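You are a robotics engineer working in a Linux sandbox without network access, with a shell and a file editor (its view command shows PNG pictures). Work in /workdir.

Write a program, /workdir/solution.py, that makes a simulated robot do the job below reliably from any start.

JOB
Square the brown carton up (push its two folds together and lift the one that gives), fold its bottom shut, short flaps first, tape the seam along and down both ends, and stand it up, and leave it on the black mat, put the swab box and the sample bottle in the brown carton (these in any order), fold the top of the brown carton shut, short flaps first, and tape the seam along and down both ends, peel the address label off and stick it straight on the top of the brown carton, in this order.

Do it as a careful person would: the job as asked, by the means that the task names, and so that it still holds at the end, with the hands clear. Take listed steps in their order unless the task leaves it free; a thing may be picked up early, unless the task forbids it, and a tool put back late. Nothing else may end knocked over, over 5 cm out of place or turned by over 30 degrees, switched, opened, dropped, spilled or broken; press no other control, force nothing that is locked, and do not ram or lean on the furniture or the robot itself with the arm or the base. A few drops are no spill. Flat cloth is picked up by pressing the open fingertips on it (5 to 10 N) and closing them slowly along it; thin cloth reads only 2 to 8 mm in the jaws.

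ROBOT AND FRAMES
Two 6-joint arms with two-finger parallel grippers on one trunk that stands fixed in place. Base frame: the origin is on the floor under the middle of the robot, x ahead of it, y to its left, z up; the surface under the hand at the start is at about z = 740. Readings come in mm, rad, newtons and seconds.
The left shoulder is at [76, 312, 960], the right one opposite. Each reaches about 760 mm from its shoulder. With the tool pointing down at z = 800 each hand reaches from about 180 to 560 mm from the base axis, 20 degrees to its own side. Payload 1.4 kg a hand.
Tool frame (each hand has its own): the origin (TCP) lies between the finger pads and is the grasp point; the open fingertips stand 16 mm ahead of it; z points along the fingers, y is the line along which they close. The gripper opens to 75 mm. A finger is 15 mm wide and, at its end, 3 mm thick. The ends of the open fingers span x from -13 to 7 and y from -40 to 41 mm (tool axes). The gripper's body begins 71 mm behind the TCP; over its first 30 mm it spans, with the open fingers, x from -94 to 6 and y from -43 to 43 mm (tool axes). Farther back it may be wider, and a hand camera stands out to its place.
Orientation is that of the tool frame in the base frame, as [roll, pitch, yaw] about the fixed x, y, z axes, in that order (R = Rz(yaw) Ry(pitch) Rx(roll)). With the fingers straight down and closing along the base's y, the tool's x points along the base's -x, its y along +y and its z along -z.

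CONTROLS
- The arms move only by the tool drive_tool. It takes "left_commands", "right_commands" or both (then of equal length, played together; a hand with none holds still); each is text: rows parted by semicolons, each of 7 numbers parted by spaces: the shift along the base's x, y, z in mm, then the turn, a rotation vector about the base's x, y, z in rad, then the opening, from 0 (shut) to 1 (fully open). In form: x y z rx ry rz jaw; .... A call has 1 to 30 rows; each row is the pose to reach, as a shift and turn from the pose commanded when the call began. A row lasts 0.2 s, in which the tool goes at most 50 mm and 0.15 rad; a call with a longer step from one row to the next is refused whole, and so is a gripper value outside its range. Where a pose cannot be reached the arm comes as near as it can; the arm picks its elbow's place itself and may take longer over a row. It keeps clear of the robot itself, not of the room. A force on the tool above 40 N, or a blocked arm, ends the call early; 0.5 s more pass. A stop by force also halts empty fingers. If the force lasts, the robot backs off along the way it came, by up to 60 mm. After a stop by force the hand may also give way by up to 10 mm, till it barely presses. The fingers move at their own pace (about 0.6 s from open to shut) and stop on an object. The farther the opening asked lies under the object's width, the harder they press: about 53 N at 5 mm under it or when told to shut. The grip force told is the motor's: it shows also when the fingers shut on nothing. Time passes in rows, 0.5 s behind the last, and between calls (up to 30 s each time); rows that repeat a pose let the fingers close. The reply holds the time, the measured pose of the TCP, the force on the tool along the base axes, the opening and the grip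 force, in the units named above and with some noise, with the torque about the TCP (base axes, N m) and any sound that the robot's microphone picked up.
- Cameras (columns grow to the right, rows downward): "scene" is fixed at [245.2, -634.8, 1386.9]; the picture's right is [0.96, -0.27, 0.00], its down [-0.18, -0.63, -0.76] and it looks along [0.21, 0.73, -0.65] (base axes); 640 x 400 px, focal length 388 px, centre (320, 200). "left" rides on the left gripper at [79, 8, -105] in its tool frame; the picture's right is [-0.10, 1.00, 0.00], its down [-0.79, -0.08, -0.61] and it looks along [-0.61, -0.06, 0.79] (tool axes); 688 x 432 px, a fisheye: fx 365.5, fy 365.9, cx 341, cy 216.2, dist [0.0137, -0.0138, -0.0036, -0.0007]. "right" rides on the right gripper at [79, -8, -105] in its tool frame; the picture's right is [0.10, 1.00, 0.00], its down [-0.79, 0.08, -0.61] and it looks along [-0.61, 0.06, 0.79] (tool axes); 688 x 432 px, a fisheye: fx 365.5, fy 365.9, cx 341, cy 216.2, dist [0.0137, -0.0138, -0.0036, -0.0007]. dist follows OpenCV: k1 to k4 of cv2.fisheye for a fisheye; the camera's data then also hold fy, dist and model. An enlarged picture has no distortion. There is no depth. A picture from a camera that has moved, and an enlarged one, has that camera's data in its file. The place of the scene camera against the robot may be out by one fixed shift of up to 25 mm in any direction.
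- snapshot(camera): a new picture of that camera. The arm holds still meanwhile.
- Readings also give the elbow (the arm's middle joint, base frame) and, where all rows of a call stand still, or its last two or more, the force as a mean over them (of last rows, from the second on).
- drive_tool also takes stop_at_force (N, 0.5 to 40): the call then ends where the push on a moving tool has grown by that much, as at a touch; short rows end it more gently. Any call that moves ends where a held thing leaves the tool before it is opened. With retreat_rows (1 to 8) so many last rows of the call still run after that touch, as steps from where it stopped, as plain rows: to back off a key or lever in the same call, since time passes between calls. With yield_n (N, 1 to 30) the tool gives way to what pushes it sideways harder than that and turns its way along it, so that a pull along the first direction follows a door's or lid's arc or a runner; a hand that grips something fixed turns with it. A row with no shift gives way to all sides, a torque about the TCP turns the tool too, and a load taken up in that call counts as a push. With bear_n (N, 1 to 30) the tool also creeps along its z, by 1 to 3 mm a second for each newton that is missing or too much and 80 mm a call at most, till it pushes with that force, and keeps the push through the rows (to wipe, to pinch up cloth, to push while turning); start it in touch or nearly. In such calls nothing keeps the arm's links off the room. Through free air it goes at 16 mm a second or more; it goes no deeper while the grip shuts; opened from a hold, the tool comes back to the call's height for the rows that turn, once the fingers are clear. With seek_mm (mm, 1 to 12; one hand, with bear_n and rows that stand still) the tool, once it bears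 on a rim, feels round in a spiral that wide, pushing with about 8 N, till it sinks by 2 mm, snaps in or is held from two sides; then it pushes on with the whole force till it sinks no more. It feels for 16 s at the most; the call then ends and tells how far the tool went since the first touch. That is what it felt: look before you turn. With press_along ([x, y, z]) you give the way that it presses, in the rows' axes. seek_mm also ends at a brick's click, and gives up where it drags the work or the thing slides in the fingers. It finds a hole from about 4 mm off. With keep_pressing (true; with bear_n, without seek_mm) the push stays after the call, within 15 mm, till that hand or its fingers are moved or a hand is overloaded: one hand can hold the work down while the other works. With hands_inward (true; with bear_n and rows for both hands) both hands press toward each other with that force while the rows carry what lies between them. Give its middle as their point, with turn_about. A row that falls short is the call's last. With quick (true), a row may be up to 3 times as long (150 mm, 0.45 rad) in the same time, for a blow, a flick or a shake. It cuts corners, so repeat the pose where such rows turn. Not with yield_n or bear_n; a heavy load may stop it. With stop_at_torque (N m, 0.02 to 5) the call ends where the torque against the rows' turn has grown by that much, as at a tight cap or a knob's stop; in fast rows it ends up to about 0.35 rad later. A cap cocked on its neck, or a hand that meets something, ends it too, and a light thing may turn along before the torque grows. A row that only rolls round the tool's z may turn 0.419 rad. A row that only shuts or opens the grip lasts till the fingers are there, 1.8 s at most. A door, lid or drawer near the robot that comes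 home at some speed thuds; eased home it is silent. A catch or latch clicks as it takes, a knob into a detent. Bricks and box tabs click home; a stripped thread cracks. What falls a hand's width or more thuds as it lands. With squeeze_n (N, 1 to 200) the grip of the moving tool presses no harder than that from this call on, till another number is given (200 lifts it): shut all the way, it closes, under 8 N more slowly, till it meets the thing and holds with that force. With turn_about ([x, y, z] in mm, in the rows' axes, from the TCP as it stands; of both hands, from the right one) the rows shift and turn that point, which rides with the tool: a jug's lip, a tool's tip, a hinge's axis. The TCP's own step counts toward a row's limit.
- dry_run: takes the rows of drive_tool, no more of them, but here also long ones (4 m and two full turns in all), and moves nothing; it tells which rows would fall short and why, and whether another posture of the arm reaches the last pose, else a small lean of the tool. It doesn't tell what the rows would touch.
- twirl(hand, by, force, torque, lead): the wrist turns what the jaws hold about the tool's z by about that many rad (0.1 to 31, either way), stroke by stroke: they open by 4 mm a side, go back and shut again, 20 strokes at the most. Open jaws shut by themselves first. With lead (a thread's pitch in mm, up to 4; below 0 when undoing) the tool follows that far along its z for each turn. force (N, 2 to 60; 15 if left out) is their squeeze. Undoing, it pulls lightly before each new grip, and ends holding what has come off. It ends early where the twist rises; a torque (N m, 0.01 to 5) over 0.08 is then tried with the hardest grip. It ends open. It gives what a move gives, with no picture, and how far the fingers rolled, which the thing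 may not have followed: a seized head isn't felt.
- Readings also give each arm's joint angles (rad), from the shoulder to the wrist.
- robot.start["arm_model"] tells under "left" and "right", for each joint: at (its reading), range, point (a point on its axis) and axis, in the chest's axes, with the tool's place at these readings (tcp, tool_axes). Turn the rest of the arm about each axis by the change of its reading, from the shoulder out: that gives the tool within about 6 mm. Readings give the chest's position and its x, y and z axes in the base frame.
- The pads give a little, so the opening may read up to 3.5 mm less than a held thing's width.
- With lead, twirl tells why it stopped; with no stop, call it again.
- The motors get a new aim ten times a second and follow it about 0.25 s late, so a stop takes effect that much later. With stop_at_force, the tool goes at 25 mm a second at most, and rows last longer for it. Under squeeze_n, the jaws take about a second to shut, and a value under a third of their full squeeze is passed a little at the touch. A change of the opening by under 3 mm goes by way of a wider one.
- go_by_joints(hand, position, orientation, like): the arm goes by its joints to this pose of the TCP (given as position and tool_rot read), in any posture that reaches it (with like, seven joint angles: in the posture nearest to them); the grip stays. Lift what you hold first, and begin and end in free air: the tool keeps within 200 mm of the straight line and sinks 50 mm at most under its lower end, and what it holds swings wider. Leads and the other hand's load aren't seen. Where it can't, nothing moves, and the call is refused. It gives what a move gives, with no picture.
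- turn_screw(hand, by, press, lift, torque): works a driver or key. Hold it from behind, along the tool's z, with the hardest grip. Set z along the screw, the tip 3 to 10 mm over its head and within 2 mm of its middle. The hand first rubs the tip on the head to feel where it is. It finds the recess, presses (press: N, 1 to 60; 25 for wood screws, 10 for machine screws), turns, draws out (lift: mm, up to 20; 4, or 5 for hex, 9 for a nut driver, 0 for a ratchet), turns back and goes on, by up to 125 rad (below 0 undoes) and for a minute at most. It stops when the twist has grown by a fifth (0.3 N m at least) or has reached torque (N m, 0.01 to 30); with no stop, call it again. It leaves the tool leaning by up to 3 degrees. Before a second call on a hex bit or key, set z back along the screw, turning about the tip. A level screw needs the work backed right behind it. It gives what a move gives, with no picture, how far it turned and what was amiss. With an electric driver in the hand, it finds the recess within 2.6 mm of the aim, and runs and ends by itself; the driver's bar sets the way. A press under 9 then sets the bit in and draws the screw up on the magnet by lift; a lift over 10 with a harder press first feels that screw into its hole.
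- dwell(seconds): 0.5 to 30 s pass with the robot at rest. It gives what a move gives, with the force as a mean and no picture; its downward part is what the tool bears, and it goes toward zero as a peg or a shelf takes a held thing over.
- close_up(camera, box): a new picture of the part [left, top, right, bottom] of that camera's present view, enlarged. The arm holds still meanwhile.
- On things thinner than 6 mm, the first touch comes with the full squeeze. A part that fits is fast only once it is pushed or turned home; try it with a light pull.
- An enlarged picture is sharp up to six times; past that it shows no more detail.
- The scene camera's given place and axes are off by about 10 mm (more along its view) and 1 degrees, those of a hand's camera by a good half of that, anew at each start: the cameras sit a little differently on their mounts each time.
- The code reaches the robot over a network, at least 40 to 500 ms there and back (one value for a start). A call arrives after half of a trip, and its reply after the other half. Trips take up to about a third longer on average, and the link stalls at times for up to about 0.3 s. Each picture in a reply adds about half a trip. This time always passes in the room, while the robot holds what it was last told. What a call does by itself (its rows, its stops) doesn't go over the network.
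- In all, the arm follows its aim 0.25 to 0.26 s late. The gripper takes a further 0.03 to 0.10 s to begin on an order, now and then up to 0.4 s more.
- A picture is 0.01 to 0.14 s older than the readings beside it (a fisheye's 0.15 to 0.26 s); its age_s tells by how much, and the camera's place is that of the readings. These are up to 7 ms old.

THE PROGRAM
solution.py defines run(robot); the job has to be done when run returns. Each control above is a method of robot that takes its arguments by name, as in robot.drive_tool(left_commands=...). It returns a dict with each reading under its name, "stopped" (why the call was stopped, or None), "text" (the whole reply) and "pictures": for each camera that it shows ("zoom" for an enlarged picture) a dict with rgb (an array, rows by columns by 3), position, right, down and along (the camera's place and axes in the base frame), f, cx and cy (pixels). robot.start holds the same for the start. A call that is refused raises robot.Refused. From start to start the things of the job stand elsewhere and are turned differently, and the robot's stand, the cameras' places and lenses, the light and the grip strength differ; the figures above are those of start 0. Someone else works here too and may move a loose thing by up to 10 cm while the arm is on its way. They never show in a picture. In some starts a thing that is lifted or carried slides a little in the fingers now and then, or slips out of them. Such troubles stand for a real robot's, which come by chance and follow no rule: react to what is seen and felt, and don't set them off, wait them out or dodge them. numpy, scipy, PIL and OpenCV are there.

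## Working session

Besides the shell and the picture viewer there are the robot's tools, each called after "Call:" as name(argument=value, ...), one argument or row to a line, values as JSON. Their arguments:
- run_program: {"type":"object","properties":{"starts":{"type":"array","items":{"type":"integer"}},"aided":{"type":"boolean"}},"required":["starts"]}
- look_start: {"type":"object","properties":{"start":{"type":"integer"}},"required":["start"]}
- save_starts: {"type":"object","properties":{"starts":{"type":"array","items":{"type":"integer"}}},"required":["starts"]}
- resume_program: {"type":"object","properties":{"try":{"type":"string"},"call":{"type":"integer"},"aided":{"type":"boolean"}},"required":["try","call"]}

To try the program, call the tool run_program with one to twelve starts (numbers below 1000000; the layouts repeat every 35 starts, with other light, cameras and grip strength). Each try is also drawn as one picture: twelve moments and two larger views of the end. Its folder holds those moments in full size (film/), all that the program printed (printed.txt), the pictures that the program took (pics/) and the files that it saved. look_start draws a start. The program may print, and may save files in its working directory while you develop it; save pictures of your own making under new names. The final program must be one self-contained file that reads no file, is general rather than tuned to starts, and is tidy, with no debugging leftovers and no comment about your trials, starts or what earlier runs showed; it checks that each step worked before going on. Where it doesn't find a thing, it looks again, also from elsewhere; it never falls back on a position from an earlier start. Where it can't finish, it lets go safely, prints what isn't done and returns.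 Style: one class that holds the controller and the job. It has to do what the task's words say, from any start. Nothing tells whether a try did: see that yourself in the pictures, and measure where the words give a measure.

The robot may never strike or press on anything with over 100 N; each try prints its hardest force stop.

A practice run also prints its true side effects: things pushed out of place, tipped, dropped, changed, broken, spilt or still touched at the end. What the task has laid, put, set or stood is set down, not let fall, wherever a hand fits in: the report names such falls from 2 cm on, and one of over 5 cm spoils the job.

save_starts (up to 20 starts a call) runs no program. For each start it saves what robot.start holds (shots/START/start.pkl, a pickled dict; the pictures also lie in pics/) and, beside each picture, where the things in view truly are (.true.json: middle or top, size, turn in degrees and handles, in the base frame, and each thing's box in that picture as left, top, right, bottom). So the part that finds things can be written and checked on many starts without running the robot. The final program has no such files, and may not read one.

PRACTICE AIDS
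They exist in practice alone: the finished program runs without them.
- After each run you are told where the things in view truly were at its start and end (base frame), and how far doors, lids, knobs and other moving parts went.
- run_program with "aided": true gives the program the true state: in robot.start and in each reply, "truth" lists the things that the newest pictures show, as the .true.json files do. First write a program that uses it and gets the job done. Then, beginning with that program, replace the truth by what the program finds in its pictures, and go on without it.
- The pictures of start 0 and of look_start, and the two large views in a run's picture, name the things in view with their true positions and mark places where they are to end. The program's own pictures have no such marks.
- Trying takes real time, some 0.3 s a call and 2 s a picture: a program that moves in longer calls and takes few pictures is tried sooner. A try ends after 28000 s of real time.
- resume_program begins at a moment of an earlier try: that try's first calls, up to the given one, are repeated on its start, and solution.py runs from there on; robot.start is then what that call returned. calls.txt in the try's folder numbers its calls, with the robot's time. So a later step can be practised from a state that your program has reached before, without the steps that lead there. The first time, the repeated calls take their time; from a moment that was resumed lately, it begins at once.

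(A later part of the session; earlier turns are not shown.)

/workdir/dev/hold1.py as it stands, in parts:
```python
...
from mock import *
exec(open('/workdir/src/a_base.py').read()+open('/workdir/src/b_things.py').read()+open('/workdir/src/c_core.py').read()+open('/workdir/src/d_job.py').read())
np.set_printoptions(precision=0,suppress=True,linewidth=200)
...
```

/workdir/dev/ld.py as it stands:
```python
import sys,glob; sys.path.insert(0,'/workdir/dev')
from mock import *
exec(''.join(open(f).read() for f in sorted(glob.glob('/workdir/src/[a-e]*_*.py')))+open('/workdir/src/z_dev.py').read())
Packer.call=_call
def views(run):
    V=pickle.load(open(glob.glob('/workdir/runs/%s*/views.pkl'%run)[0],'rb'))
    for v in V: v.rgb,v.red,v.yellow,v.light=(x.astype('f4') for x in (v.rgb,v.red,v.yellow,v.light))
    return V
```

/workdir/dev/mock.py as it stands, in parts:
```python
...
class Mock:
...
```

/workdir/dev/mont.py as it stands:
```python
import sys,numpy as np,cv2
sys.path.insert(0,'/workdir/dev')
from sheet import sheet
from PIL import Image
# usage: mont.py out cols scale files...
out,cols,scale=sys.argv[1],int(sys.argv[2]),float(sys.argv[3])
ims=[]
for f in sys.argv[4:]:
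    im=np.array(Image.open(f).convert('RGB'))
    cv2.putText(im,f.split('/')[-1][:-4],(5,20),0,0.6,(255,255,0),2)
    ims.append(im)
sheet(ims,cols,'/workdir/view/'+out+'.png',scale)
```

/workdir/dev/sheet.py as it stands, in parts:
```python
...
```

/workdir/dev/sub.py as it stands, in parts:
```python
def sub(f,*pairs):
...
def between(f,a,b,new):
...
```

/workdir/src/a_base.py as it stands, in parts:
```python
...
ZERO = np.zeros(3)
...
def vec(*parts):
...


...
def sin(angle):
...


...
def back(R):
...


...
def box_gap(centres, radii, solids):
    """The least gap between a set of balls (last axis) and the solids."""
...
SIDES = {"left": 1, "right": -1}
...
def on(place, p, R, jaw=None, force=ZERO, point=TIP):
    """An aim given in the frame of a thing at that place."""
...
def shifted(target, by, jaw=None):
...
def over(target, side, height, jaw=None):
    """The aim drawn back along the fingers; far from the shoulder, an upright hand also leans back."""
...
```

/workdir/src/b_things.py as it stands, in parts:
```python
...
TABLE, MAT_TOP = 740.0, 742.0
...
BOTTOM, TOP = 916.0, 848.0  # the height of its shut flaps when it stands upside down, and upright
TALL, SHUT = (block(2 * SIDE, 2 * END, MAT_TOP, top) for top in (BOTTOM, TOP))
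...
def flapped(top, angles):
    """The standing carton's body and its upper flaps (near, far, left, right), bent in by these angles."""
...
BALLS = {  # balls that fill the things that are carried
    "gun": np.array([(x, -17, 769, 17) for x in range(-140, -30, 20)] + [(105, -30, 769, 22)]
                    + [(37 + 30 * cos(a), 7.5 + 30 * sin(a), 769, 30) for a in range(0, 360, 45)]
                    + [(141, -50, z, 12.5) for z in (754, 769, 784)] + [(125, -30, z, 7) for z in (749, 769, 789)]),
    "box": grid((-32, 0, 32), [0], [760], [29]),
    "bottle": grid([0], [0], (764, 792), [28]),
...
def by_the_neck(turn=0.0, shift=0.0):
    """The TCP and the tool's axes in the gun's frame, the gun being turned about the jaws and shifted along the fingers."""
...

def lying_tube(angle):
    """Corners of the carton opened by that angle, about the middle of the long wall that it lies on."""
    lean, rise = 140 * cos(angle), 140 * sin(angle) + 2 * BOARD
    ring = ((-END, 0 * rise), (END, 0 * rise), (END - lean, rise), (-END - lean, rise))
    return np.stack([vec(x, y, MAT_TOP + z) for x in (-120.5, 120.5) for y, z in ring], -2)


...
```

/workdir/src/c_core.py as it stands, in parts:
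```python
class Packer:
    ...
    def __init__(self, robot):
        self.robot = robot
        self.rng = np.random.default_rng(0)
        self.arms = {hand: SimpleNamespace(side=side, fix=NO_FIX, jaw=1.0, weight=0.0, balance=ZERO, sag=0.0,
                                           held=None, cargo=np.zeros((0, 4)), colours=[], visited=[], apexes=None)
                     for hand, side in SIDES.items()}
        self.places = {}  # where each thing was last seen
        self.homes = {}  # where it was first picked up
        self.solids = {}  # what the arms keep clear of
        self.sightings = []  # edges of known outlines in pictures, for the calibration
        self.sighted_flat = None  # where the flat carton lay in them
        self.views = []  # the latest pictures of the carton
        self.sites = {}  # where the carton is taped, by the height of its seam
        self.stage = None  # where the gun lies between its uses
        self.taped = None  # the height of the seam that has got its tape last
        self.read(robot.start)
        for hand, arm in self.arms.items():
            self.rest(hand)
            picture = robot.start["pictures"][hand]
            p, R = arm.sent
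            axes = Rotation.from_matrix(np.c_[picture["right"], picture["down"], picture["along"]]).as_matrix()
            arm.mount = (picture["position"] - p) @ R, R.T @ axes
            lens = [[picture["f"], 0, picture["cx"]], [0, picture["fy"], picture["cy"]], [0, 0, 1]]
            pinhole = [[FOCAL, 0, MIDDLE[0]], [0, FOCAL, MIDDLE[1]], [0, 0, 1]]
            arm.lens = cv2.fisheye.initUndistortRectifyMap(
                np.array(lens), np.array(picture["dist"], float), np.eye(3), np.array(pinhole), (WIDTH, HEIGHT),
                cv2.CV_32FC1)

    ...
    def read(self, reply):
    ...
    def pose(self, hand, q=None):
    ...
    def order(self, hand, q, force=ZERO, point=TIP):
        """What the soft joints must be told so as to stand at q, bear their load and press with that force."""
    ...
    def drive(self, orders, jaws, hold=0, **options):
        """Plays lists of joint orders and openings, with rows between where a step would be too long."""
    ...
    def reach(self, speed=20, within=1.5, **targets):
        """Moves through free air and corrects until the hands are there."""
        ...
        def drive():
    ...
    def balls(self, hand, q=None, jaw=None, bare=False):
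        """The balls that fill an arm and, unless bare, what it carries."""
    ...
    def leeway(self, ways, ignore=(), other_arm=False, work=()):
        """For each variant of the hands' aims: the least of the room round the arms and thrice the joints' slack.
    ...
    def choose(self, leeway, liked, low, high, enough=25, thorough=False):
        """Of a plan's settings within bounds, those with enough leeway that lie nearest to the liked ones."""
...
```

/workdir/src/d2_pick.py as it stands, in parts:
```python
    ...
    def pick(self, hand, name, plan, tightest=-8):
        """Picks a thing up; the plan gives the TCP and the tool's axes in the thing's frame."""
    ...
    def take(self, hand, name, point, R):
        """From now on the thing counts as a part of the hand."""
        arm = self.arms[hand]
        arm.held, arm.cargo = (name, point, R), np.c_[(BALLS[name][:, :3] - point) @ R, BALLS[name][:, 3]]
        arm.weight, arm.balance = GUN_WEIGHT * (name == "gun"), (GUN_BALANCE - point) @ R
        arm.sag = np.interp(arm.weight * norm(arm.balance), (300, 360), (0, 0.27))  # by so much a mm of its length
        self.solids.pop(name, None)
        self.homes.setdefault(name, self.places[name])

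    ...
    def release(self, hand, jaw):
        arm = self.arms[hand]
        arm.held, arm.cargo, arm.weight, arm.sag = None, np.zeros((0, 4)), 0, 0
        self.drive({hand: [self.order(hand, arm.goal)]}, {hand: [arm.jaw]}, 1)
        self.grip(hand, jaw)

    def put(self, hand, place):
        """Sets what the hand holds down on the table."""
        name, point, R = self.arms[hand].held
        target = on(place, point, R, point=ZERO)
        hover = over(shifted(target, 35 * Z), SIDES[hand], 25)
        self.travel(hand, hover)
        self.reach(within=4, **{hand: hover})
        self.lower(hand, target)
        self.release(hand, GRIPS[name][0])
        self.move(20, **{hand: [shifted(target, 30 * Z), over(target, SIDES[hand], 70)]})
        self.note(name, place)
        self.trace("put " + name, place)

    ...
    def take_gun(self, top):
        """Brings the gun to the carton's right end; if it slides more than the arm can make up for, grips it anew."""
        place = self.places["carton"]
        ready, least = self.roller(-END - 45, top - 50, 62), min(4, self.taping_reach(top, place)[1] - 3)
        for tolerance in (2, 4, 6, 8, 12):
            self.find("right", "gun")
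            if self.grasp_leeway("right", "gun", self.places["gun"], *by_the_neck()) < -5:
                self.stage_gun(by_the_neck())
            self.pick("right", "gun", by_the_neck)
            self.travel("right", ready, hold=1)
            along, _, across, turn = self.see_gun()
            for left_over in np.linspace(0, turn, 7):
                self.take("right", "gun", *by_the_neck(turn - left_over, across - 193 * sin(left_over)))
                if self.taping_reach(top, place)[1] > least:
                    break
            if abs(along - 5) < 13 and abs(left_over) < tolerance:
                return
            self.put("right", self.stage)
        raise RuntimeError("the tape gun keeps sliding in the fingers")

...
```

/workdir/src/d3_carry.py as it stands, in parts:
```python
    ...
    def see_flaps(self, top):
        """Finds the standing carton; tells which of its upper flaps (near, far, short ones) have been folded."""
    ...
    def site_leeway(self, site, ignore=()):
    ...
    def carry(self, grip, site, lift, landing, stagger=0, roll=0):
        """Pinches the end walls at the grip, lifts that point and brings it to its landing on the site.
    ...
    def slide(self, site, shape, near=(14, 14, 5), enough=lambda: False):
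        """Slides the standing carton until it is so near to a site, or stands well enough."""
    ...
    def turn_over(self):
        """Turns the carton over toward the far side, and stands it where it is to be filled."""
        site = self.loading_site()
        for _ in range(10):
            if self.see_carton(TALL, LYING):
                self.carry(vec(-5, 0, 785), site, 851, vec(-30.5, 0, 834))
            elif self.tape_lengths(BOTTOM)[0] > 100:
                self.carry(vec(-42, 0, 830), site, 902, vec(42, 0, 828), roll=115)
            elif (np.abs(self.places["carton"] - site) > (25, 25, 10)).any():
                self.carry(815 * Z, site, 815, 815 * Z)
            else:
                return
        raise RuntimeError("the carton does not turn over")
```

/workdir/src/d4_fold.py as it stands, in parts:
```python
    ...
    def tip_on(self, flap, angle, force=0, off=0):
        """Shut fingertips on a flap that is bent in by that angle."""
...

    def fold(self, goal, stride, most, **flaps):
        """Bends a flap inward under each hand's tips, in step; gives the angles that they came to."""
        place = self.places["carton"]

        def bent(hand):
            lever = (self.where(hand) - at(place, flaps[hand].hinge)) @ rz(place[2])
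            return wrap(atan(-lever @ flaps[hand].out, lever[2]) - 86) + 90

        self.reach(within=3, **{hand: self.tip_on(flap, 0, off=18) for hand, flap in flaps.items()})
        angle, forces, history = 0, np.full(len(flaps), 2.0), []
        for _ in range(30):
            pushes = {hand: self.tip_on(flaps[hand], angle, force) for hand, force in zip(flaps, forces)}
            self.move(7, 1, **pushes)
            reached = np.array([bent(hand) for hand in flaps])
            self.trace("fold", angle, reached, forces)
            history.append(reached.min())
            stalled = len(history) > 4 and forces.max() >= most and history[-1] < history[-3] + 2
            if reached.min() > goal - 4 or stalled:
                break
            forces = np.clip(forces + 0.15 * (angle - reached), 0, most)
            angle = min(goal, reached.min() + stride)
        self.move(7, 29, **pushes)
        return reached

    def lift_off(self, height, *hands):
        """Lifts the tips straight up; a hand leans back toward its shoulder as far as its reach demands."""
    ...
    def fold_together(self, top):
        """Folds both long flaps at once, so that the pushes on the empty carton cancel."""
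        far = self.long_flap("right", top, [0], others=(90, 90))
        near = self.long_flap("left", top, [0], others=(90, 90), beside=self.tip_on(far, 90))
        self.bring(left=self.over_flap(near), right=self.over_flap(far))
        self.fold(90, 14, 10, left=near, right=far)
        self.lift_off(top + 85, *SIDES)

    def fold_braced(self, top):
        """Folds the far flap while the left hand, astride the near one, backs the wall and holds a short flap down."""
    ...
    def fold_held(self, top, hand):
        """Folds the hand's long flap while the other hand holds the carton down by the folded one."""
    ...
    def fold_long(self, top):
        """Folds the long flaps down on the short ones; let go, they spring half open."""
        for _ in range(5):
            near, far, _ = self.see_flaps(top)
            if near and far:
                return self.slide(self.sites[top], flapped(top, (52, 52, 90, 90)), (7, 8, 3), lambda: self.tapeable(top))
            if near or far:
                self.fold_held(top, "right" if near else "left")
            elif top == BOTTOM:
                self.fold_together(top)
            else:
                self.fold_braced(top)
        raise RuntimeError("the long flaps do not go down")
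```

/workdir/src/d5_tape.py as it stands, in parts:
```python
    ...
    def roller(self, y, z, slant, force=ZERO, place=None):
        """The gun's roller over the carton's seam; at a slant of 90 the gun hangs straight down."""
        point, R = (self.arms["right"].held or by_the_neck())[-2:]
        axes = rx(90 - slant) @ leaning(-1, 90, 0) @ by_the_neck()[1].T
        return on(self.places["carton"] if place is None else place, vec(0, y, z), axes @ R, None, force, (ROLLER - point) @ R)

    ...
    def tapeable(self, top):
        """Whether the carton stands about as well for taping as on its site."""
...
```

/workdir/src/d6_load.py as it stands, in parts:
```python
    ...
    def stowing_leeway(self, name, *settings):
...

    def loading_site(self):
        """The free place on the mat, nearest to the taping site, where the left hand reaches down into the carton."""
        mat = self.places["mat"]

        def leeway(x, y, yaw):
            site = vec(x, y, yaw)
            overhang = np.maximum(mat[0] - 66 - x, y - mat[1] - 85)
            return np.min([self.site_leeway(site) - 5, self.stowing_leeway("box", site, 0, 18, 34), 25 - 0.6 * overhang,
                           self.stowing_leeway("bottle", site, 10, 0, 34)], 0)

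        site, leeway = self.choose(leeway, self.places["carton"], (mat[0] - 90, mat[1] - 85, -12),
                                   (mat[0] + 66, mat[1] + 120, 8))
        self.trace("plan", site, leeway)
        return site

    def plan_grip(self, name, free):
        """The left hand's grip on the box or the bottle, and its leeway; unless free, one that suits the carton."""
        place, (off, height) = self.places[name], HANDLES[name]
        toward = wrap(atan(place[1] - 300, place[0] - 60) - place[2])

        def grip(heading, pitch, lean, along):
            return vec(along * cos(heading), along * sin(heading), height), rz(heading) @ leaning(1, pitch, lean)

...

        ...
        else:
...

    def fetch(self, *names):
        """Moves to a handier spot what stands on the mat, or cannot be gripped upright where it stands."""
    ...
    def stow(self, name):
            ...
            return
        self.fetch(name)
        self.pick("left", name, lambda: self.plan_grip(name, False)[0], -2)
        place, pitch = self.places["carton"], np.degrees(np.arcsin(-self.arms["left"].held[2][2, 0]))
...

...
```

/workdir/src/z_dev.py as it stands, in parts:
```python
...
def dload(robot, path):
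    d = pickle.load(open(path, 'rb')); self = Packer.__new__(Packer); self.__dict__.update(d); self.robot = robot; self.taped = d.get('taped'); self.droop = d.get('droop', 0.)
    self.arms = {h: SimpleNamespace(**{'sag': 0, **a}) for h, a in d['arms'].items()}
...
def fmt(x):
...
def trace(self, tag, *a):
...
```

```bash
cd /workdir; awk '/DONE 3/{f=1} f' runs/103_start115/log.txt | cut -c1-190 | head -62
```

```text
DONE 3 lay the tape gun ready call 104 time 205.5
108 lying_tube (424 17 -1.8) 90 C=[421  14 744] y-91 t0 LW=91
108 plan (457 -78 6) (25 10) 34
113 carry 5 l(394 129 790) F(0 7 -1) r(386 -79 796) F(1 -7 -1) C=[420  23 744] y-93 t0 LW=91
114 carry 8 l(423 21 916) F(-3 8 0) r(449 -185 914) F(3 -6 0) C=[379 -88 890] y-85 t101 LW=91
115 carry -3 l(423 21 900) F(-2 6 0) r(449 -185 899) F(1 -5 0) C=[384 -87 866] y-84 t91 LW=91
116 carry None l(422 49 945) F(1 0 1) r(453 -212 944) F(-2 0 -1) C=[384 -87 863] y-84 t90 LW=91
120 standing_tube (456 -78 6) 93 C=[383 -86 863] y-84 t90 LW=91
DONE 4 stand the carton on end call 120 time 246.0
124 see (454 -79 6) 0 (648 546 535 495 483 454) (0.9 0.9) C=[383 -86 863] y-84 t90 LW=91
124 plan 13 (12)
128 fold 0 (2.3 2.2) (2.0 2.0) l(418 21 970) F(-4 0 -1) r(435 -185 968) F(3 -1 1) C=[383 -86 863] y-85 t90 LW=90
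129 fold 30 (29 28) (1.7 1.7) l(420 -4 963) F(-1 4 4) r(433 -161 962) F(2 -3 3) C=[383 -85 863] y-85 t90 LB=26 LW=90 RB=25
130 fold 56 (55 54) (1.9 2.0) l(423 -24 947) F(-3 3 2) r(431 -141 947) F(-1 -2 2) C=[383 -85 863] y-85 t90 LB=53 LW=90 RB=51
131 fold 82 (81 81) (2.1 2.3) l(424 -34 924) F(0 2 5) r(430 -130 924) F(2 -2 3) C=[383 -85 863] y-85 t90 LB=80 LW=90 RB=79
132 fold 109 (109 108) (2.2 2.5) l(424 -33 898) F(-4 4 3) r(430 -132 898) F(-1 -1 4) C=[383 -85 863] y-85 t90 LB=108 LW=90 RB=107
133 fold 136 (135 136) (2.2 2.5) l(422 -22 875) F(-3 2 2) r(432 -144 876) F(0 1 3) C=[383 -85 863] y-85 t90 LB=134 LW=90 RB=133
134 fold 154 (154 154) (2.4 2.6) l(421 -8 865) F(-3 0 1) r(434 -156 865) F(1 1 4) C=[383 -85 863] y-85 t90 LB=150 LW=90 RB=151
136 off l(421 -8 998) F(-6 4 -3) r(434 -158 997) F(-3 -1 -2) C=[381 -83 863] y-84 t90 LB=90 LW=89 RB=90
DONE 5 fold the short bottom flaps call 136 time 286.4
141 see (454 -78 6) 1 (660 750 693 680 622 640) (0.9 0.9) C=[382 -83 863] y-84 t90 LB=90 LW=89 RB=90
141 plan right (0.0 28 40 -9) 16
141 plan left (0.0 48 35 -0.5) 13
145 fold 0 (0.6 -0.5) (2.0 2.0) l(380 -85 968) F(-4 1 0) r(530 -70 970) F(-2 0 -2) C=[380 -82 863] y-85 t90 BB=6 FB=5 LB=89 LW=89 RB=90
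146 fold 13 (7 6) (1.9 2.1) l(386 -86 966) F(-4 0 2) r(524 -71 969) F(8 1 1) C=[381 -81 863] y-86 t90 BB=13 FB=10 LB=89 LW=89 RB=90
147 fold 20 (13 14) (2.8 3) l(391 -85 963) F(-7 1 2) r(516 -73 966) F(8 1 0) C=[382 -81 863] y-86 t90 BB=20 FB=13 LB=89 LW=89 RB=90
148 fold 27 (23 24) (4 4) l(399 -84 961) F(-7 2 2) r(509 -75 962) F(7 0 -1) C=[385 -81 863] y-88 t90 BB=29 FB=19 LB=89 LW=89 RB=90
149 fold 37 (33 28) (4 5) l(406 -84 957) F(-8 0 2) r(505 -76 960) F(11 2 2) C=[385 -81 863] y-88 t90 BB=31 FB=28 LB=89 LW=89 RB=90
150 fold 42 (38 37) (5 6) l(411 -83 955) F(-5 -1 4) r(499 -77 956) F(7 0 2) C=[384 -81 863] y-88 t90 BB=39 FB=34 LB=89 LW=88 RB=90
151 fold 51 (48 53) (6 7) l(417 -83 950) F(-6 0 5) r(487 -78 948) F(6 -1 4) C=[384 -81 863] y-88 t90 BB=55 FB=42 LB=89 LW=88 RB=90
152 fold 62 (58 72) (6 6) l(427 -84 946) F(-5 2 8) r(472 -79 937) F(3 0 3) C=[393 -81 863] y-88 t90 BB=76 BT=7 FB=47 FT=-3 LB=89 LW=89 RB=90
153 fold 72 (64 74) (7 5) l(434 -84 944) F(-6 4 12) r(474 -78 934) F(4 -3 7) C=[400 -81 863] y-88 t90 BB=74 BT=12 FB=48 FT=-6 LB=89 LW=89 RB=90
154 fold 78 (67 72) (8 5) l(438 -83 942) F(-5 4 14) r(479 -78 934) F(4 -6 13) C=[405 -81 862] y-88 t91 BB=73 BT=16 FB=48 FT=-10 LB=89 LW=89 RB=90
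155 fold 81 (70 72) (9 6) l(440 -83 940) F(-4 3 16) r(482 -77 933) F(4 -5 13) C=[408 -81 862] y-88 t91 BB=72 BT=18 FB=47 FT=-12 LB=89 LW=89 RB=90
156 fold 84 (72 72) (10 7) l(442 -83 938) F(-6 7 20) r(484 -78 932) F(1 -7 14) C=[410 -81 861] y-88 t91 BB=72 BT=19 FB=47 FT=-14 LB=89 LW=89 RB=90
157 fold 86 (74 73) (10 9) l(441 -83 935) F(-7 8 19) r(483 -78 931) F(2 -8 17) C=[410 -81 861] y-88 t91 BB=72 BT=19 FB=47 FT=-14 LB=89 LW=89 RB=90
158 fold 87 (75 74) (10 10) l(441 -84 934) F(-8 8 19) r(483 -78 930) F(3 -9 20) C=[410 -81 861] y-88 t91 BB=72 BT=19 FB=47 FT=-14 LB=89 LW=89 RB=90
160 off l(441 -84 1000) F(-3 2 -2) r(483 -79 1002) F(-3 -1 -2) C=[415 -75 863] y-86 t90 BB=40 BT=9 FB=26 LB=89 LW=87 RB=90
165 see (486 -73 4) 4 (478 518 559 579 616 596) (0.9 0.8) C=[415 -75 863] y-86 t90 BB=40 BT=9 FB=26 LB=89 LW=87 RB=90
165 plan (457 -78 6) (27 10) 16
170 carry 5 l(483 38 817) F(-1 7 -1) r(497 -168 816) F(1 -7 1) C=[414 -67 863] y-86 t90 BB~40 BT=8 FB~26 LB=89 LW=87 RB=90
171 carry 8 l(455 24 816) F(-1 6 0) r(474 -181 815) F(-2 -5 1) C=[390 -81 864] y-85 t90 BB~40 BT=8 FB~26 LB=89 LW=87 RB=90
172 carry -3 l(455 24 816) F(-2 8 2) r(474 -181 815) F(0 -6 2) C=[390 -82 863] y-85 t90 BB~40 BT=8 FB~26 LB=89 LW=87 RB=90
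173 carry None l(449 52 858) F(1 0 -2) r(477 -208 859) F(0 -1 0) C=[389 -82 863] y-85 t90 BB=40 BT~8 FB=26 LB=89 LW=87 RB=90
177 see (460 -79 5) 0 (614) (0.9 0.8) C=[389 -79 863] y-84 t90 BB=40 BT~8 FB=26 LB=89 LW=87 RB=90
181 locate gun (402 -292 48) (3 0.4 -1.1) 0.8 1.0 C=[389 -79 863] y-84 t90 BB=40 BT=8 FB=26 LB~89 LW~87 RB=90
183 locate gun (411 -286 46) (10 6 -1.9) 0.8 1.0 C=[389 -79 863] y-84 t90 BB=40 BT=8 FB=26 LB~89 LW~87 RB=90
186 grip gun 22 12 l(225 332 981) F(0 0 0) r(381 -341 750) F(1 0 0) C=[389 -79 863] y-84 t90 BB~40 BT=8 FB=26 LB~89 LW~87 RB=90
191 held gun (0.0 0.0 0.0) (8 5 -0.2 1.3) 0.9 C=[389 -79 863] y-84 t90 G(483 -335 965) y96 t90 BB=40 BT~8 FB=26 LB=89 LW=87 RB=90
194 hold (16 -35 37) l(444 -45 879) F(3 -3 7) r(504 -345 1019) F(0 0 -3) C=[332 -53 864] y-91 t90 G(483 -336 965) y96 t90 BB=59 BT=6 FB=25 LB=94 LW=88 RB=90
195 roll -136 860 62 (0.3 -0.3 -0.8)  l(445 -45 878) F(3 -2 7) r(504 -332 1014) F(0 -1 -4) C=[332 -53 864] y-91 t90 G(483 -323 960) y93 t91 BB=59 BT=6 FB=25 LB=94 LW=88 RB=90
196 roll -136 860 62 (0.8 -0.6 -0.0)  l(445 -45 878) F(2 -2 6) r(503 -332 1013) F(-1 0 -2) C=[332 -53 864] y-91 t90 G(483 -323 959) y93 t91 BB=59 BT=6 FB=25 LB=94 LW=88 RB=90
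   [197] stopped in row 5 (left hand): the held thing left the tool; the commanded pose is now the measured one (-36 41 71 44 -28 40) (-15 -1.1 149 -58 21 27) (-36 42 70 46 -28 40) (-11 -1.9
TROUBLE drive<_ddrive<move<_dmove<roll<tape_up<tape<close RuntimeError('a move was cut short: stopped in row 5 (left hand): the held thing left the tool; the commanded pose is now the measur
   [201] right hand out of reach, approached as far as the arm can: row 22 (row 22: joint 6 at its end (1 is at the shoulder); short by 9.0 mm and 0.035 rad) (7 -21 117 74 1.6 -0.5) (-11 -17
TROUBLE drive<_ddrive<travel<_dtravel<put<put_away RuntimeError('a move was cut short: out of reach')
217 put gun (403 -292 48) l(225 334 979) F(0 0 0) r(384 -339 818) F(1 -1 -1) C=[326 -51 861] y-87 t89 BB=40 BT=8 FB=25 LB~92 LW~87 RB=89
223 see (397 -52 3) 4 (508 535 543 611 617 611) (0.9 1.0) C=[327 -51 861] y-87 t89 BB=40 BT=8 FB=25 LB=92 LW=87 RB=89
223 plan (457 -78 6) (25 10) 18
228 carry 5 l(395 59 817) F(1 6 -1) r(407 -147 817) F(0 -6 1) C=[328 -44 863] y-87 t90 BB~40 BT=8 FB~25 LB=91 LW=87 RB=89
229 carry 8 l(451 25 817) F(-3 7 0) r(472 -180 817) F(-2 -5 0) C=[390 -80 865] y-84 t91 BB~40 BT=8 FB~25 LB=91 LW=87 RB=89
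230 carry -3 l(451 25 816) F(-3 6 3) r(472 -180 816) F(-2 -6 1) C=[390 -81 863] y-84 t90 BB~40 BT=8 FB~25 LB=91 LW=87 RB=89
```

```bash
cd /workdir; grep -h "^mat" runs/10[013]_*/log.txt | sed 's/.*apex//; s/gun.*//' | paste - - -; for d in runs/10[013]_*; do awk '/DONE 5/{f=1} /DONE 6/{f=0} f' $d/log.txt | grep " fold " | head -14 | sed -E 's/.*BB=([0-9]+).*FB=([0-9]+).*/\2:\1/' | grep -v fold | tr '\n' ' '; echo; done | head -36
```

```text
 (-10 -5 2.1 -7) (-7 -4 -7 -4) 	 (7 -0.4 -0.1 -2.4) (9 3 -0.0 3.0) 	 (10 8 13 9) (-25 7 -9 8) 
 (-4 3 -5 4) (5 8 -6 6) 	 (-0.4 10 -1.8 11) (-2.9 0.6 3 -1.3) 	 (11 1.6 7 2.4) (-12 12 -6 11) 
 (3 1.3 -15 3) (3 8 6 10) 	 (-8 -2.1 -16 -4) (-10 20 1.8 20) 	 (7 -6 6 -7) (7 11 22 12) 
 (16 1.0 -0.3 1.3) (0.5 0.7 5 1.8) 	 (-9 -9 -18 -8) (7 -2.4 9 -0.6) 	 (12 16 4 17) (7 -0.5 5 -1.3) 
 (17 16 2.0 17) (-4 0.4 2.1 1.2) 	 (0.1 5 2.4 5) (18 8 17 8) 	 (-0.6 11 -1.0 12) (-1.1 -5 12 -1.6) 
 (-12 5 -7 7) (0.8 3 3 0.8) 	 (5 -3.0 -8 -1.0) (9 -8 16 -8) 	 (-20 -8 -4 -13) (-9 3 6 7) 
 (18 2.7 7 4) (6 -8 14 -10) 	 (1.3 -2.0 -8 -1.9) (-1.2 -1.4 -4 -2.6) 	 None (0.2 10 5 12) 
 (-24 -1.2 -17 -2.3) (14 10 14 10) 	 (-0.6 6 0.3 6) (-5 2.5 -4 3) 	 (10 1.6 -1.5 1.6) None 
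 (10 -7 12 -5) (-7 9 -3 10) 	 (2.2 1.8 -3 2.8) (7 7 1.8 4) 	 (0.5 -3 -16 -4) (31 2.0 23 1.0) 
 (-0.5 11 -11 13) (4 -9 14 -6) 	 (2.5 -11 -4 -12) (1.6 0.5 -18 -0.5) 	 (6 -11 9 -11) (-13 -16 3 -16) 
 (13 -0.3 15 -2.2) (-6 -16 -2.7 -13) 	 (-12 7 -6 5) (-4 -13 4 -12) 	 (4 -9 9 -9) (-3 9 4 7) 
 (11 -4 23 -5) (1.5 -0.3 -4 -3) 	 (-1.3 -10 -5 -9) (0.4 0.1 -4 1.2) 	 (5 -0.8 -0.4 0.3) (-9 19 -10 19) 
6:7 10:12 14:19 20:29 29:33 37:37 43:48 55:70 70:81 88:90 
7:8 12:13 14:22 20:31 28:37 38:39 45:48 57:66 72:84 90:90 
6:7 10:13 14:18 19:27 27:33 38:37 44:50 56:74 74:82 90:90 
5:5 10:11 14:16 20:19 26:24 32:33 41:51 47:72 57:77 68:85 90:90 
7:7 11:12 15:19 20:28 30:36 41:38 47:48 59:65 75:82 90:90 
6:7 11:12 14:19 16:26 20:33 30:38 39:53 48:72 62:78 81:85 90:90 
5:5 10:11 14:16 19:21 27:23 31:31 40:47 49:70 63:80 84:88 90:90 
6:7 11:13 14:18 15:21 19:22 24:36 37:45 48:68 62:78 79:86 90:90 
6:7 11:12 14:19 21:28 31:31 39:37 44:49 58:71 75:82 90:90 
4:5 9:11 12:16 15:20 21:23 27:31 36:51 42:65 57:73 66:79 73:88 76:90 90:90 

7:8 12:14 14:22 19:33 26:40 36:43 45:48 56:60 71:81 90:90 
5:7 10:12 14:18 19:20 25:26 32:36 42:55 48:71 66:79 76:87 79:90 90:90 

6:8 10:12 14:19 18:30 26:38 36:40 45:48 57:62 72:80 90:89 
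5:5 10:11 14:16 20:21 28:24 32:33 41:50 51:69 64:78 82:86 90:90 
6:7 11:13 14:19 19:27 26:31 37:32 42:42 50:65 66:80 88:88 90:90 
5:6 11:13 14:20 20:27 29:32 39:35 43:45 55:66 71:82 90:90 
5:7 12:12 16:18 24:26 33:28 39:33 44:44 54:64 66:79 85:86 90:90 

5:5 10:11 14:16 20:19 27:22 32:31 40:40 52:58 68:79 87:90 
7:8 12:14 14:18 15:20 20:22 28:39 41:47 55:65 72:81 90:90 
6:7 11:13 16:20 21:29 30:35 40:37 45:45 55:64 69:81 86:90 90:90 
4:5 10:11 13:18 19:21 25:26 32:36 41:55 50:72 67:78 88:87 
5:7 11:12 14:17 21:26 30:29 37:34 43:45 56:71 72:81 90:90 
6:7 11:12 14:20 20:27 28:31 37:34 42:44 53:67 67:80 89:88 
5:6 12:13 17:18 22:25 31:27 37:33 43:45 53:67 64:79 84:85 90:90 
6:7 11:13 14:19 19:27 29:30 36:36 42:46 52:70 67:81 86:89 90:90 
4:5 10:11 15:17 23:22 32:25 35:32 42:45 53:69 67:80 86:88 90:90 
5:6 10:12 14:18 20:25 28:28 38:31 43:39 51:56 64:77 83:87 90:90 
6:7 10:12 14:19 21:27 29:31 40:35 45:45 54:70 66:80 85:87 90:90 
6:7 11:13 15:20 20:28 28:31 35:36 42:49 53:72 69:81 90:90 
5:6 10:13 13:20 19:29 28:31 34:39 42:55 47:76 48:74 48:73 47:72 47:72 47:72 
7:7 11:13 15:20 23:30 31:38 41:40 49:47 57:63 70:86 90:90 
5:5 10:11 13:17 19:21 24:26 31:37 41:55 49:72 65:78 83:86 90:90 
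7:8 12:13 17:20 24:28 33:32 41:36 47:45 58:67 71:79 90:89 
```

```bash
cd /workdir; python3 dev/mont.py a 2 1 runs/103_start108/v*held_gun.jpg $(ls runs/103_start108/v*locate_gun.jpg | sed -n '4p;5p;8p'); python3 - <<'E'
import glob,cv2,numpy as np
f=sorted(glob.glob('/workdir/runs/103_start108/pics/0[01]*_right.png'))[1:4]+sorted(glob.glob('/workdir/runs/103_start108/pics/0[012]*_left.png'))[1:4]
ims=[cv2.resize(cv2.imread(x),None,fx=.43,fy=.43) for x in f]
a=cv2.imread('/workdir/view/a.png'); b=np.vstack([np.hstack(ims[:3]),np.hstack(ims[3:])])[:,:a.shape[1]]
cv2.imwrite('/workdir/view/a.png',np.vstack([a[:,:b.shape[1]],b]))
E
```

```text
(no output)
```

View /workdir/view/a.png

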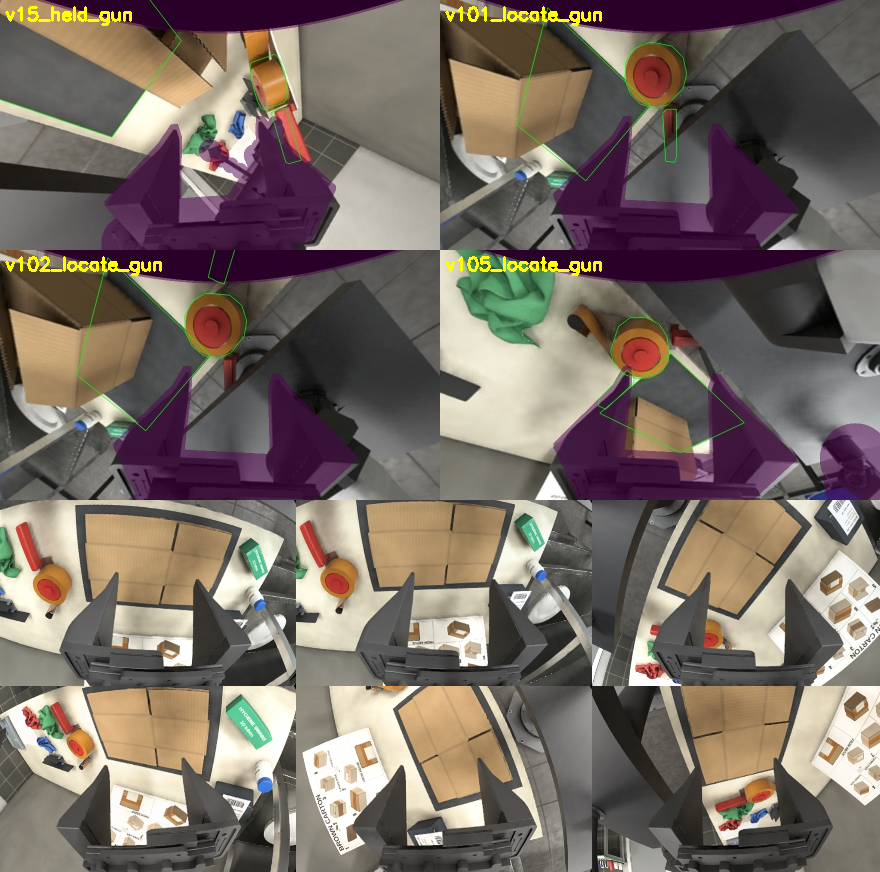

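```bash
cd /workdir; sed -n 2,16p runs/103_start113/log.txt | cut -c1-330 | sed 's/C[=~].*//; s/stopped in.*measured one//'; cat > /tmp/u2.py <<'E'
exec(open('/workdir/dev/ld.py').read())
import re
for run in ('103_start113',):
    P=dload(Mock(0),'runs/%s/step0.pkl'%run)
    print({k:v for k,v in P.places.items() if k in ('box','label','bottle','mat')})
    l=[x for x in open('runs/%s/log.txt'%run) if 'passed its limit' in x][0]
    for q in re.findall(r'\(([-\d. ]+)\)',l)[::2]:
        q=np.array(q.split(),float); c,r=P.balls('left',q,.8); print(P.pose('left',q).p)
        for n,s in P.solids.items():
            g=[box_gap(c[k][None],r[k],s) for k in range(len(r))]; k=np.argmin(g)
            if g[k]<45: print(' ',n,fmt(g[k]),k-len(r),c[k],r[k])
E
python3 /tmp/u2.py; python3 dev/mont.py a 2 0.8 $(ls runs/103_start113/pics/03[0-6]_left.png | head -2)
```

```text
mat(-4 7 1.3) flat(2.6 -4 -0.1) apex (13 -0.3 15 -2.2) (-6 -16 -2.7 -13) gun(1.1 -2.0 -0.2) box(8 -0.9 -0.9) bottle(8 1.6 -0.0) label(7 -2.1 -0.6)
23 plan box False (0.0 6 0.0 12) -8
24 plan box True (180 0.0 6 17) -4
26 locate box (493 299 89) (-7 4 0.9) 0.9 0.9 
31 locate box (491 304 89) (-1.7 5 -0.7) 0.9 0.9 
   [32]  (-10 43 80 54 1.2 84) (-10 -22 118 74 0.4 0.0) (-10 43 80 55 0.9 84) (-10 -22 118 74 0.4 0.0)
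TROUBLE drive<_ddrive<move<_dmove<reach<pick<fetch<make_room RuntimeError('a move was cut short: stopped in row 2 (left hand): the force on the tool passed its limit at 41 N (the readings are from after the stop
36 plan box False (0.0 9 0.0 12) -13
37 plan box True (180 0.0 -16 18) 3
39 locate box (494 298 89) (3 -6 0.6) 0.9 1.0 
42 locate box (493 298 89) (-0.9 -0.1 -0.1) 0.9 0.9 
48 grip box 49 3 l(498 281 760) F(-4 0 1) r(231 -324 980) F(0 0 0) 
49 plan (450 291 96) 25
61 put box (450 291 96) l(433 274 825) F(2 -1 -2) r(231 -324 980) F(-1 0 0) 
61 plan bottle False (5 10 0.0 0.0) 44
{'mat': array([430.7,   7.2,   1.3]), 'box': array([500. , 294.8,  88.4]), 'bottle': array([359.3, 331. ,   1.3]), 'label': array([586.6, 283.7,   0.7])}
[493.9 283.8 828.5]
  rack -8 -18 [495.  376.  951.1] 18.0
  box 33 -62 [526.3 281.6 815.4] 2.5
  label 0.6 -61 [526.4 288.6 815.4] 2.5
[489.6 283.5 828.5]
  rack -8 -18 [493.  376.  950.8] 18.0
  box 32 -62 [521.8 281.3 814.7] 2.5
  label 5 -61 [521.8 288.3 814.8] 2.5
```

View /workdir/view/a.png

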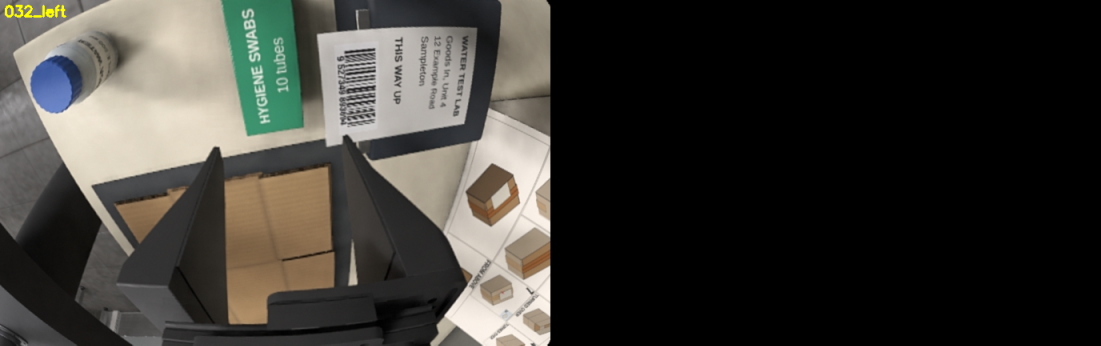

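```bash
cd /workdir; for d in runs/10[13]_*; do awk '/DONE 6/{f=1} /DONE 7/{f=0} f' $d/log.txt | grep -E "plan \(|see " | sed -E 's/^[0-9]+ (plan|see) \(([^)]*)\).*/\2/' | sed -n '1p;4p' | tr '\n' ' ' | awk 'NF==6{printf "(%d %d %d) ", $4-$1,$5-$2,$6-$3}'; done; echo; cat > /tmp/ed.py <<'E'
exec(open('/workdir/dev/sub.py').read())
# the gun's seat in the fingers
sub('c_core.py','''        self.taped = None  #''','''        self.seat = by_the_neck()  # how it sits in the fingers for taping
        self.taped = None  #''')
sub('b_things.py','''def lying_tube(angle):''','''def cargo(name, point, R):
    """The balls of a thing in the frame of the tool that grips it."""
    return np.c_[(BALLS[name][:, :3] - point) @ R, BALLS[name][:, 3]]


def lying_tube(angle):''')
sub('d2_pick.py','''(name, point, R), np.c_[(BALLS[name][:, :3] - point) @ R, BALLS[name][:, 3]]''','''(name, point, R), cargo(name, point, R)''',
'''        self.drive({hand: [self.order(hand, arm.goal)]}, {hand: [arm.jaw]}, 1)
''','''        if hand == "right":
            self.seat = by_the_neck()
        self.drive({hand: [self.order(hand, arm.goal)]}, {hand: [arm.jaw]}, 1)
''',
'''        """Sets what the hand holds down on the table."""
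        name, point, R = self.arms[hand].held
        target = on(place, point, R, point=ZERO)
        hover = over(shifted(target, 35 * Z), SIDES[hand], 25)
''','''        """Sets what the hand holds down as it was gripped; if it has turned in the fingers, the table turns it back."""
        (name, point, R), balls = self.arms[hand].held, self.arms[hand].cargo
        target = on(place, point, R, point=ZERO)
        sunk = max(0, TABLE - 9 - ((point + balls[:, :3] @ R.T)[:, 2] - balls[:, 3]).min())
        hover = over(shifted(target, (35 + sunk) * Z), SIDES[hand], 25)
''',
'''            for left_over in np.linspace(0, turn, 7):
                self.take("right", "gun", *by_the_neck(turn - left_over, across - 193 * sin(left_over)))
''','''            self.arms["right"].cargo = cargo("gun", *by_the_neck(turn, across))
            for left_over in np.linspace(0, turn, 7):
                self.seat = by_the_neck(turn - left_over, across - 193 * sin(left_over))
''')
sub('d5_tape.py','''(self.arms["right"].held or by_the_neck())[-2:]''','self.seat')
sub('z_dev.py',"self.taped = d.get('taped');","self.taped = d.get('taped'); self.seat = d.get('seat', by_the_neck());")
# loading site
between('d6_load.py','    def loading_site(self):','    def plan_grip(','''    def loading_leeway(self, x, y, yaw):
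        """How well the carton stands there to be filled: free, on the mat, and within the left hand's reach."""
        site, mat = vec(x, y, yaw), self.places["mat"]
        overhang = np.maximum(mat[0] - 66 - x, y - mat[1] - 85)
        return np.min([self.site_leeway(site) - 5, self.stowing_leeway("box", site, 0, 18, 34), 25 - 0.6 * overhang,
                       self.stowing_leeway("bottle", site, 10, 0, 34)], 0)

    def loading_site(self):
        """The nearest place that suits the filling, and its leeway."""
        mat = self.places["mat"]
        return self.choose(self.loading_leeway, self.places["carton"], (mat[0] - 90, mat[1] - 85, -12),
                           (mat[0] + 66, mat[1] + 120, 8), 32)

    def bring_to_loading_site(self):
        site, best = self.loading_site()
        self.trace("plan", "load", site, best, self.places["carton"], self.loading_leeway(*self.places["carton"]))

        def loadable():
            place = self.places["carton"]
            return self.loading_leeway(*place) > min(8, best - 6) and (np.abs(place - site) < (35, 35, 10)).all()

        self.slide(site, TALL, (3, 4, 2), loadable)

''')
sub('d6_load.py','''        self.fetch(name)
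        self.pick(''','''        self.bring_to_loading_site()
        self.fetch(name)
        self.pick(''')
sub('d3_carry.py','''        site = self.loading_site()
''','''        site = self.loading_site()[0] - 8 * X  # it slides on a little as it lands
''','''            elif (np.abs(self.places["carton"] - site) > (25, 25, 10)).any():
                self.carry(815 * Z, site, 815, 815 * Z)
''','')
# folding
sub('d4_fold.py','''    def fold(self, goal, stride, most, **flaps):
        """Bends a flap inward under each hand's tips, in step; gives the angles that they came to."""
''','''    def fold(self, goal, stride, most, lead=0, **flaps):
        """Bends a flap inward under each hand's tips, in step or the left one leading; gives the angles they came to."""
''','''            pushes = {hand: self.tip_on(flaps[hand], angle, force) for hand, force in zip(flaps, forces)}
''','''            behind = lead * sin(2 * angle) * np.array([hand == "right" for hand in flaps])
            pushes = {hand: self.tip_on(flaps[hand], angle - less, force) for hand, less, force in zip(flaps, behind, forces)}
''','''            reached = np.array([bent(hand) for hand in flaps])
''','''            reached = np.array([bent(hand) for hand in flaps]) + behind
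''',
'''        """Folds both long flaps at once, so that the pushes on the empty carton cancel."""''',
'''        """Folds both long flaps at once, so that the pushes on the empty carton cancel; tells whether they went down.

        The near one leads, since its edge would jam under the right hand's fingers.
        """''',
'''        self.fold(90, 14, 10, left=near, right=far)
        self.lift_off(top + 85, *SIDES)
''','''        reached = self.fold(90, 14, 10, 11, left=near, right=far)
        self.lift_off(top + 85, *SIDES)
        return reached.min() > 81
''',
'''        for _ in range(5):
            near, far, _ = self.see_flaps(top)
            if near and far:
''','''        jammed = False
        for _ in range(5):
            near, far, _ = (False,) * 3 if self.see_flaps(top) is None else self.see_flaps(top)
            if near and far:
''')
between('d4_fold.py','        jammed = False','        raise RuntimeError("the long flaps','''        jammed = False
        for _ in range(5):
            near, far, _ = self.see_flaps(top)
            if jammed or top == BOTTOM and not (near or far):
                jammed = not self.fold_together(top)
            elif near and far:
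                return self.slide(self.sites[top], flapped(top, (52, 52, 90, 90)), (7, 8, 3), lambda: self.tapeable(top))
            elif near or far:
                self.fold_held(top, "right" if near else "left")
            else:
                self.fold_braced(top)
''')
E
python3 /tmp/ed.py; sed -n '/def turn_over/,$p' src/d3_carry.py; ./res 103_start115 6 7;  python3 -c "
import pickle
for r,k in (('103_start108',5),('103_start137',6),('103_start121',7)): print(r,pickle.load(open('runs/%s/step%d.pkl'%(r,k),'rb'))['n'])"
```

```text
(0 -1 -1) (7 0 0) (28 3 0) (16 7 -2) (9 -1 0) (-3 -4 0) (-146 2 1) (24 2 -3) (12 1 0) (2 0 0) (11 1 -1) (18 3 0) (9 0 0) (27 5 -1) (14 0 -2) (22 -1 0) (19 -4 2) (16 -4 -2) (10 2 -1) (25 -3 0) 
    def turn_over(self):
        """Turns the carton over toward the far side, and stands it where it is to be filled."""
        site = self.loading_site()[0] - 8 * X  # it slides on a little as it lands
        for _ in range(10):
            if self.see_carton(TALL, LYING):
                self.carry(vec(-5, 0, 785), site, 851, vec(-30.5, 0, 834))
            elif self.tape_lengths(BOTTOM)[0] > 100:
                self.carry(vec(-42, 0, 830), site, 902, vec(42, 0, 828), roll=115)
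            else:
                return
        raise RuntimeError("the carton does not turn over")

103_start115 call 136
2475 solution.py
103_start108 125
103_start137 227
103_start121 241
```

```bash
cd /workdir; sed -i 's/self.loading_site()\[0\] - 8 \* X/self.loading_site()[0] - 13 * X/' src/d3_carry.py; ./res 103_start115 6 9
```

```text
103_start115 call 136
2475 solution.py
```

Call:
resume_program(
  try="103_start115",
  call=136,
  aided=true,
)

```text
start 115: the program ran to its end; ended at 769 s after 212 calls; force stops 0; side effects: none; picture: runs/104_start115/film.png
truly, at the start (base frame, mm): brown carton middle [456.0, 59.0, 744.0], turned -69.0 degrees; black mat top [485.0, 0.0, 742.0], turned -90.0 degrees; swab box middle [549.0, 243.0, 760.0], turned 3.0 degrees; brown carton inside top [414.0, 43.0, 815.0], turned -69.0 degrees; sample bottle middle [382.0, 289.0, 777.0], turned 124.0 degrees; address label middle [653.0, 289.0, 815.0], turned -90.0 degrees; brown carton front bottom flap middle [375.0, 28.0, 744.0], turned to 0.0 degrees (shut 90.0, open 0.0); brown carton left bottom flap middle [368.0, 58.0, 750.0], turned to 0.0 degrees (shut 90.0, open 0.0); brown carton back bottom flap middle [425.0, -102.0, 753.0], turned to 0.0 degrees (shut 90.0, open 0.0); brown carton right bottom flap middle [440.0, -129.0, 746.0], turned to -0.0 degrees (shut 90.0, open 0.0); brown carton left wall middle [445.0, 87.0, 750.0], turned to 2.0 degrees (shut 90.0, open 0.0); brown carton back wall middle [506.0, -71.0, 753.0], turned to 178.0 degrees (shut 90.0, open 0.0); brown carton right wall middle [517.0, -100.0, 746.0], turned to 2.0 degrees (shut 90.0, open 0.0); brown carton left top flap middle [522.0, 117.0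, 750.0], turned to 0.0 degrees (shut 90.0, open 0.0); brown carton front top flap middle [536.0, 90.0, 744.0], turned to 0.0 degrees (shut 90.0, open 0.0); brown carton back top flap middle [587.0, -40.0, 753.0], turned to 0.0 degrees (shut 90.0, open 0.0)
truly, at the end (base frame, mm): brown carton middle [502.0, -37.0, 795.0], turned -89.0 degrees; black mat top [485.0, 0.0, 742.0], turned -90.0 degrees; swab box middle [458.0, -31.0, 769.0], turned -89.0 degrees; brown carton inside top [430.0, -38.0, 750.0], turned -89.0 degrees; sample bottle middle [388.0, -44.0, 782.0], turned 126.0 degrees; address label middle [653.0, 289.0, 815.0], turned -90.0 degrees; red tape gun middle [401.0, -291.0, 769.0], turned 48.0 degrees; brown carton right top flap middle [432.0, -143.0, 877.0], turned to -0.4 degrees (shut 90.0, open 0.0); brown carton back top flap middle [359.0, -45.0, 881.0], turned to 1.0 degrees (shut 90.0, open 0.0); brown carton right wall middle [432.0, -143.0, 795.0], turned to 87.2 degrees (shut 90.0, open 0.0); brown carton left top flap middle [429.0, 61.0, 877.0], turned to -0.2 degrees (shut 90.0, open 0.0); green tea towel middle [458.0, -476.0, 757.0]; brown carton back wall middle [359.0, -45.0, 794.0], turned to 92.8 degrees (shut 90.0, open 0.0); brown carton right bottom flap middle [430.0, -107.0, 748.0], turned to 89.9 degrees (shut 90.0, open 0.0); brown carton left wall middle [429.0, 61.0, 795.0], turned to 87.2 degrees (shut 90.0, open 0.0); brown carton back bottom flap middle [394.0, -45.0, 744.0], turned to 89.9 degrees (shut 90.0, open 0.0)
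truly, parts that move: brown carton front bottom flap turns from 90 (shut) to 0 (open) degrees: 0 at the start, 0 to 90.4 on the way, 90.2 at the end; brown carton left bottom flap turns from 90 (shut) to 0 (open) degrees: 0 at the start, 0 to 150.7 on the way, 89.9 at the end; brown carton back bottom flap turns from 90 (shut) to 0 (open) degrees: 0 at the start, 0 to 90.3 on the way, 89.9 at the end; brown carton right bottom flap turns from 90 (shut) to 0 (open) degrees: -0 at the start, -0 to 151.4 on the way, 89.9 at the end; brown carton left wall turns from 90 (shut) to 0 (open) degrees: 2 at the start, 2 to 135 on the way, 87.2 at the end; brown carton back wall turns from 90 (shut) to 0 (open) degrees: 178 at the start, 45 to 178 on the way, 92.8 at the end; brown carton right wall turns from 90 (shut) to 0 (open) degrees: 2 at the start, 2 to 135 on the way, 87.2 at the end; brown carton left top flap turns from 90 (shut) to 0 (open) degrees: 0 at the start, -0.2 to 5.4 on the way, -0.2 at the end
```

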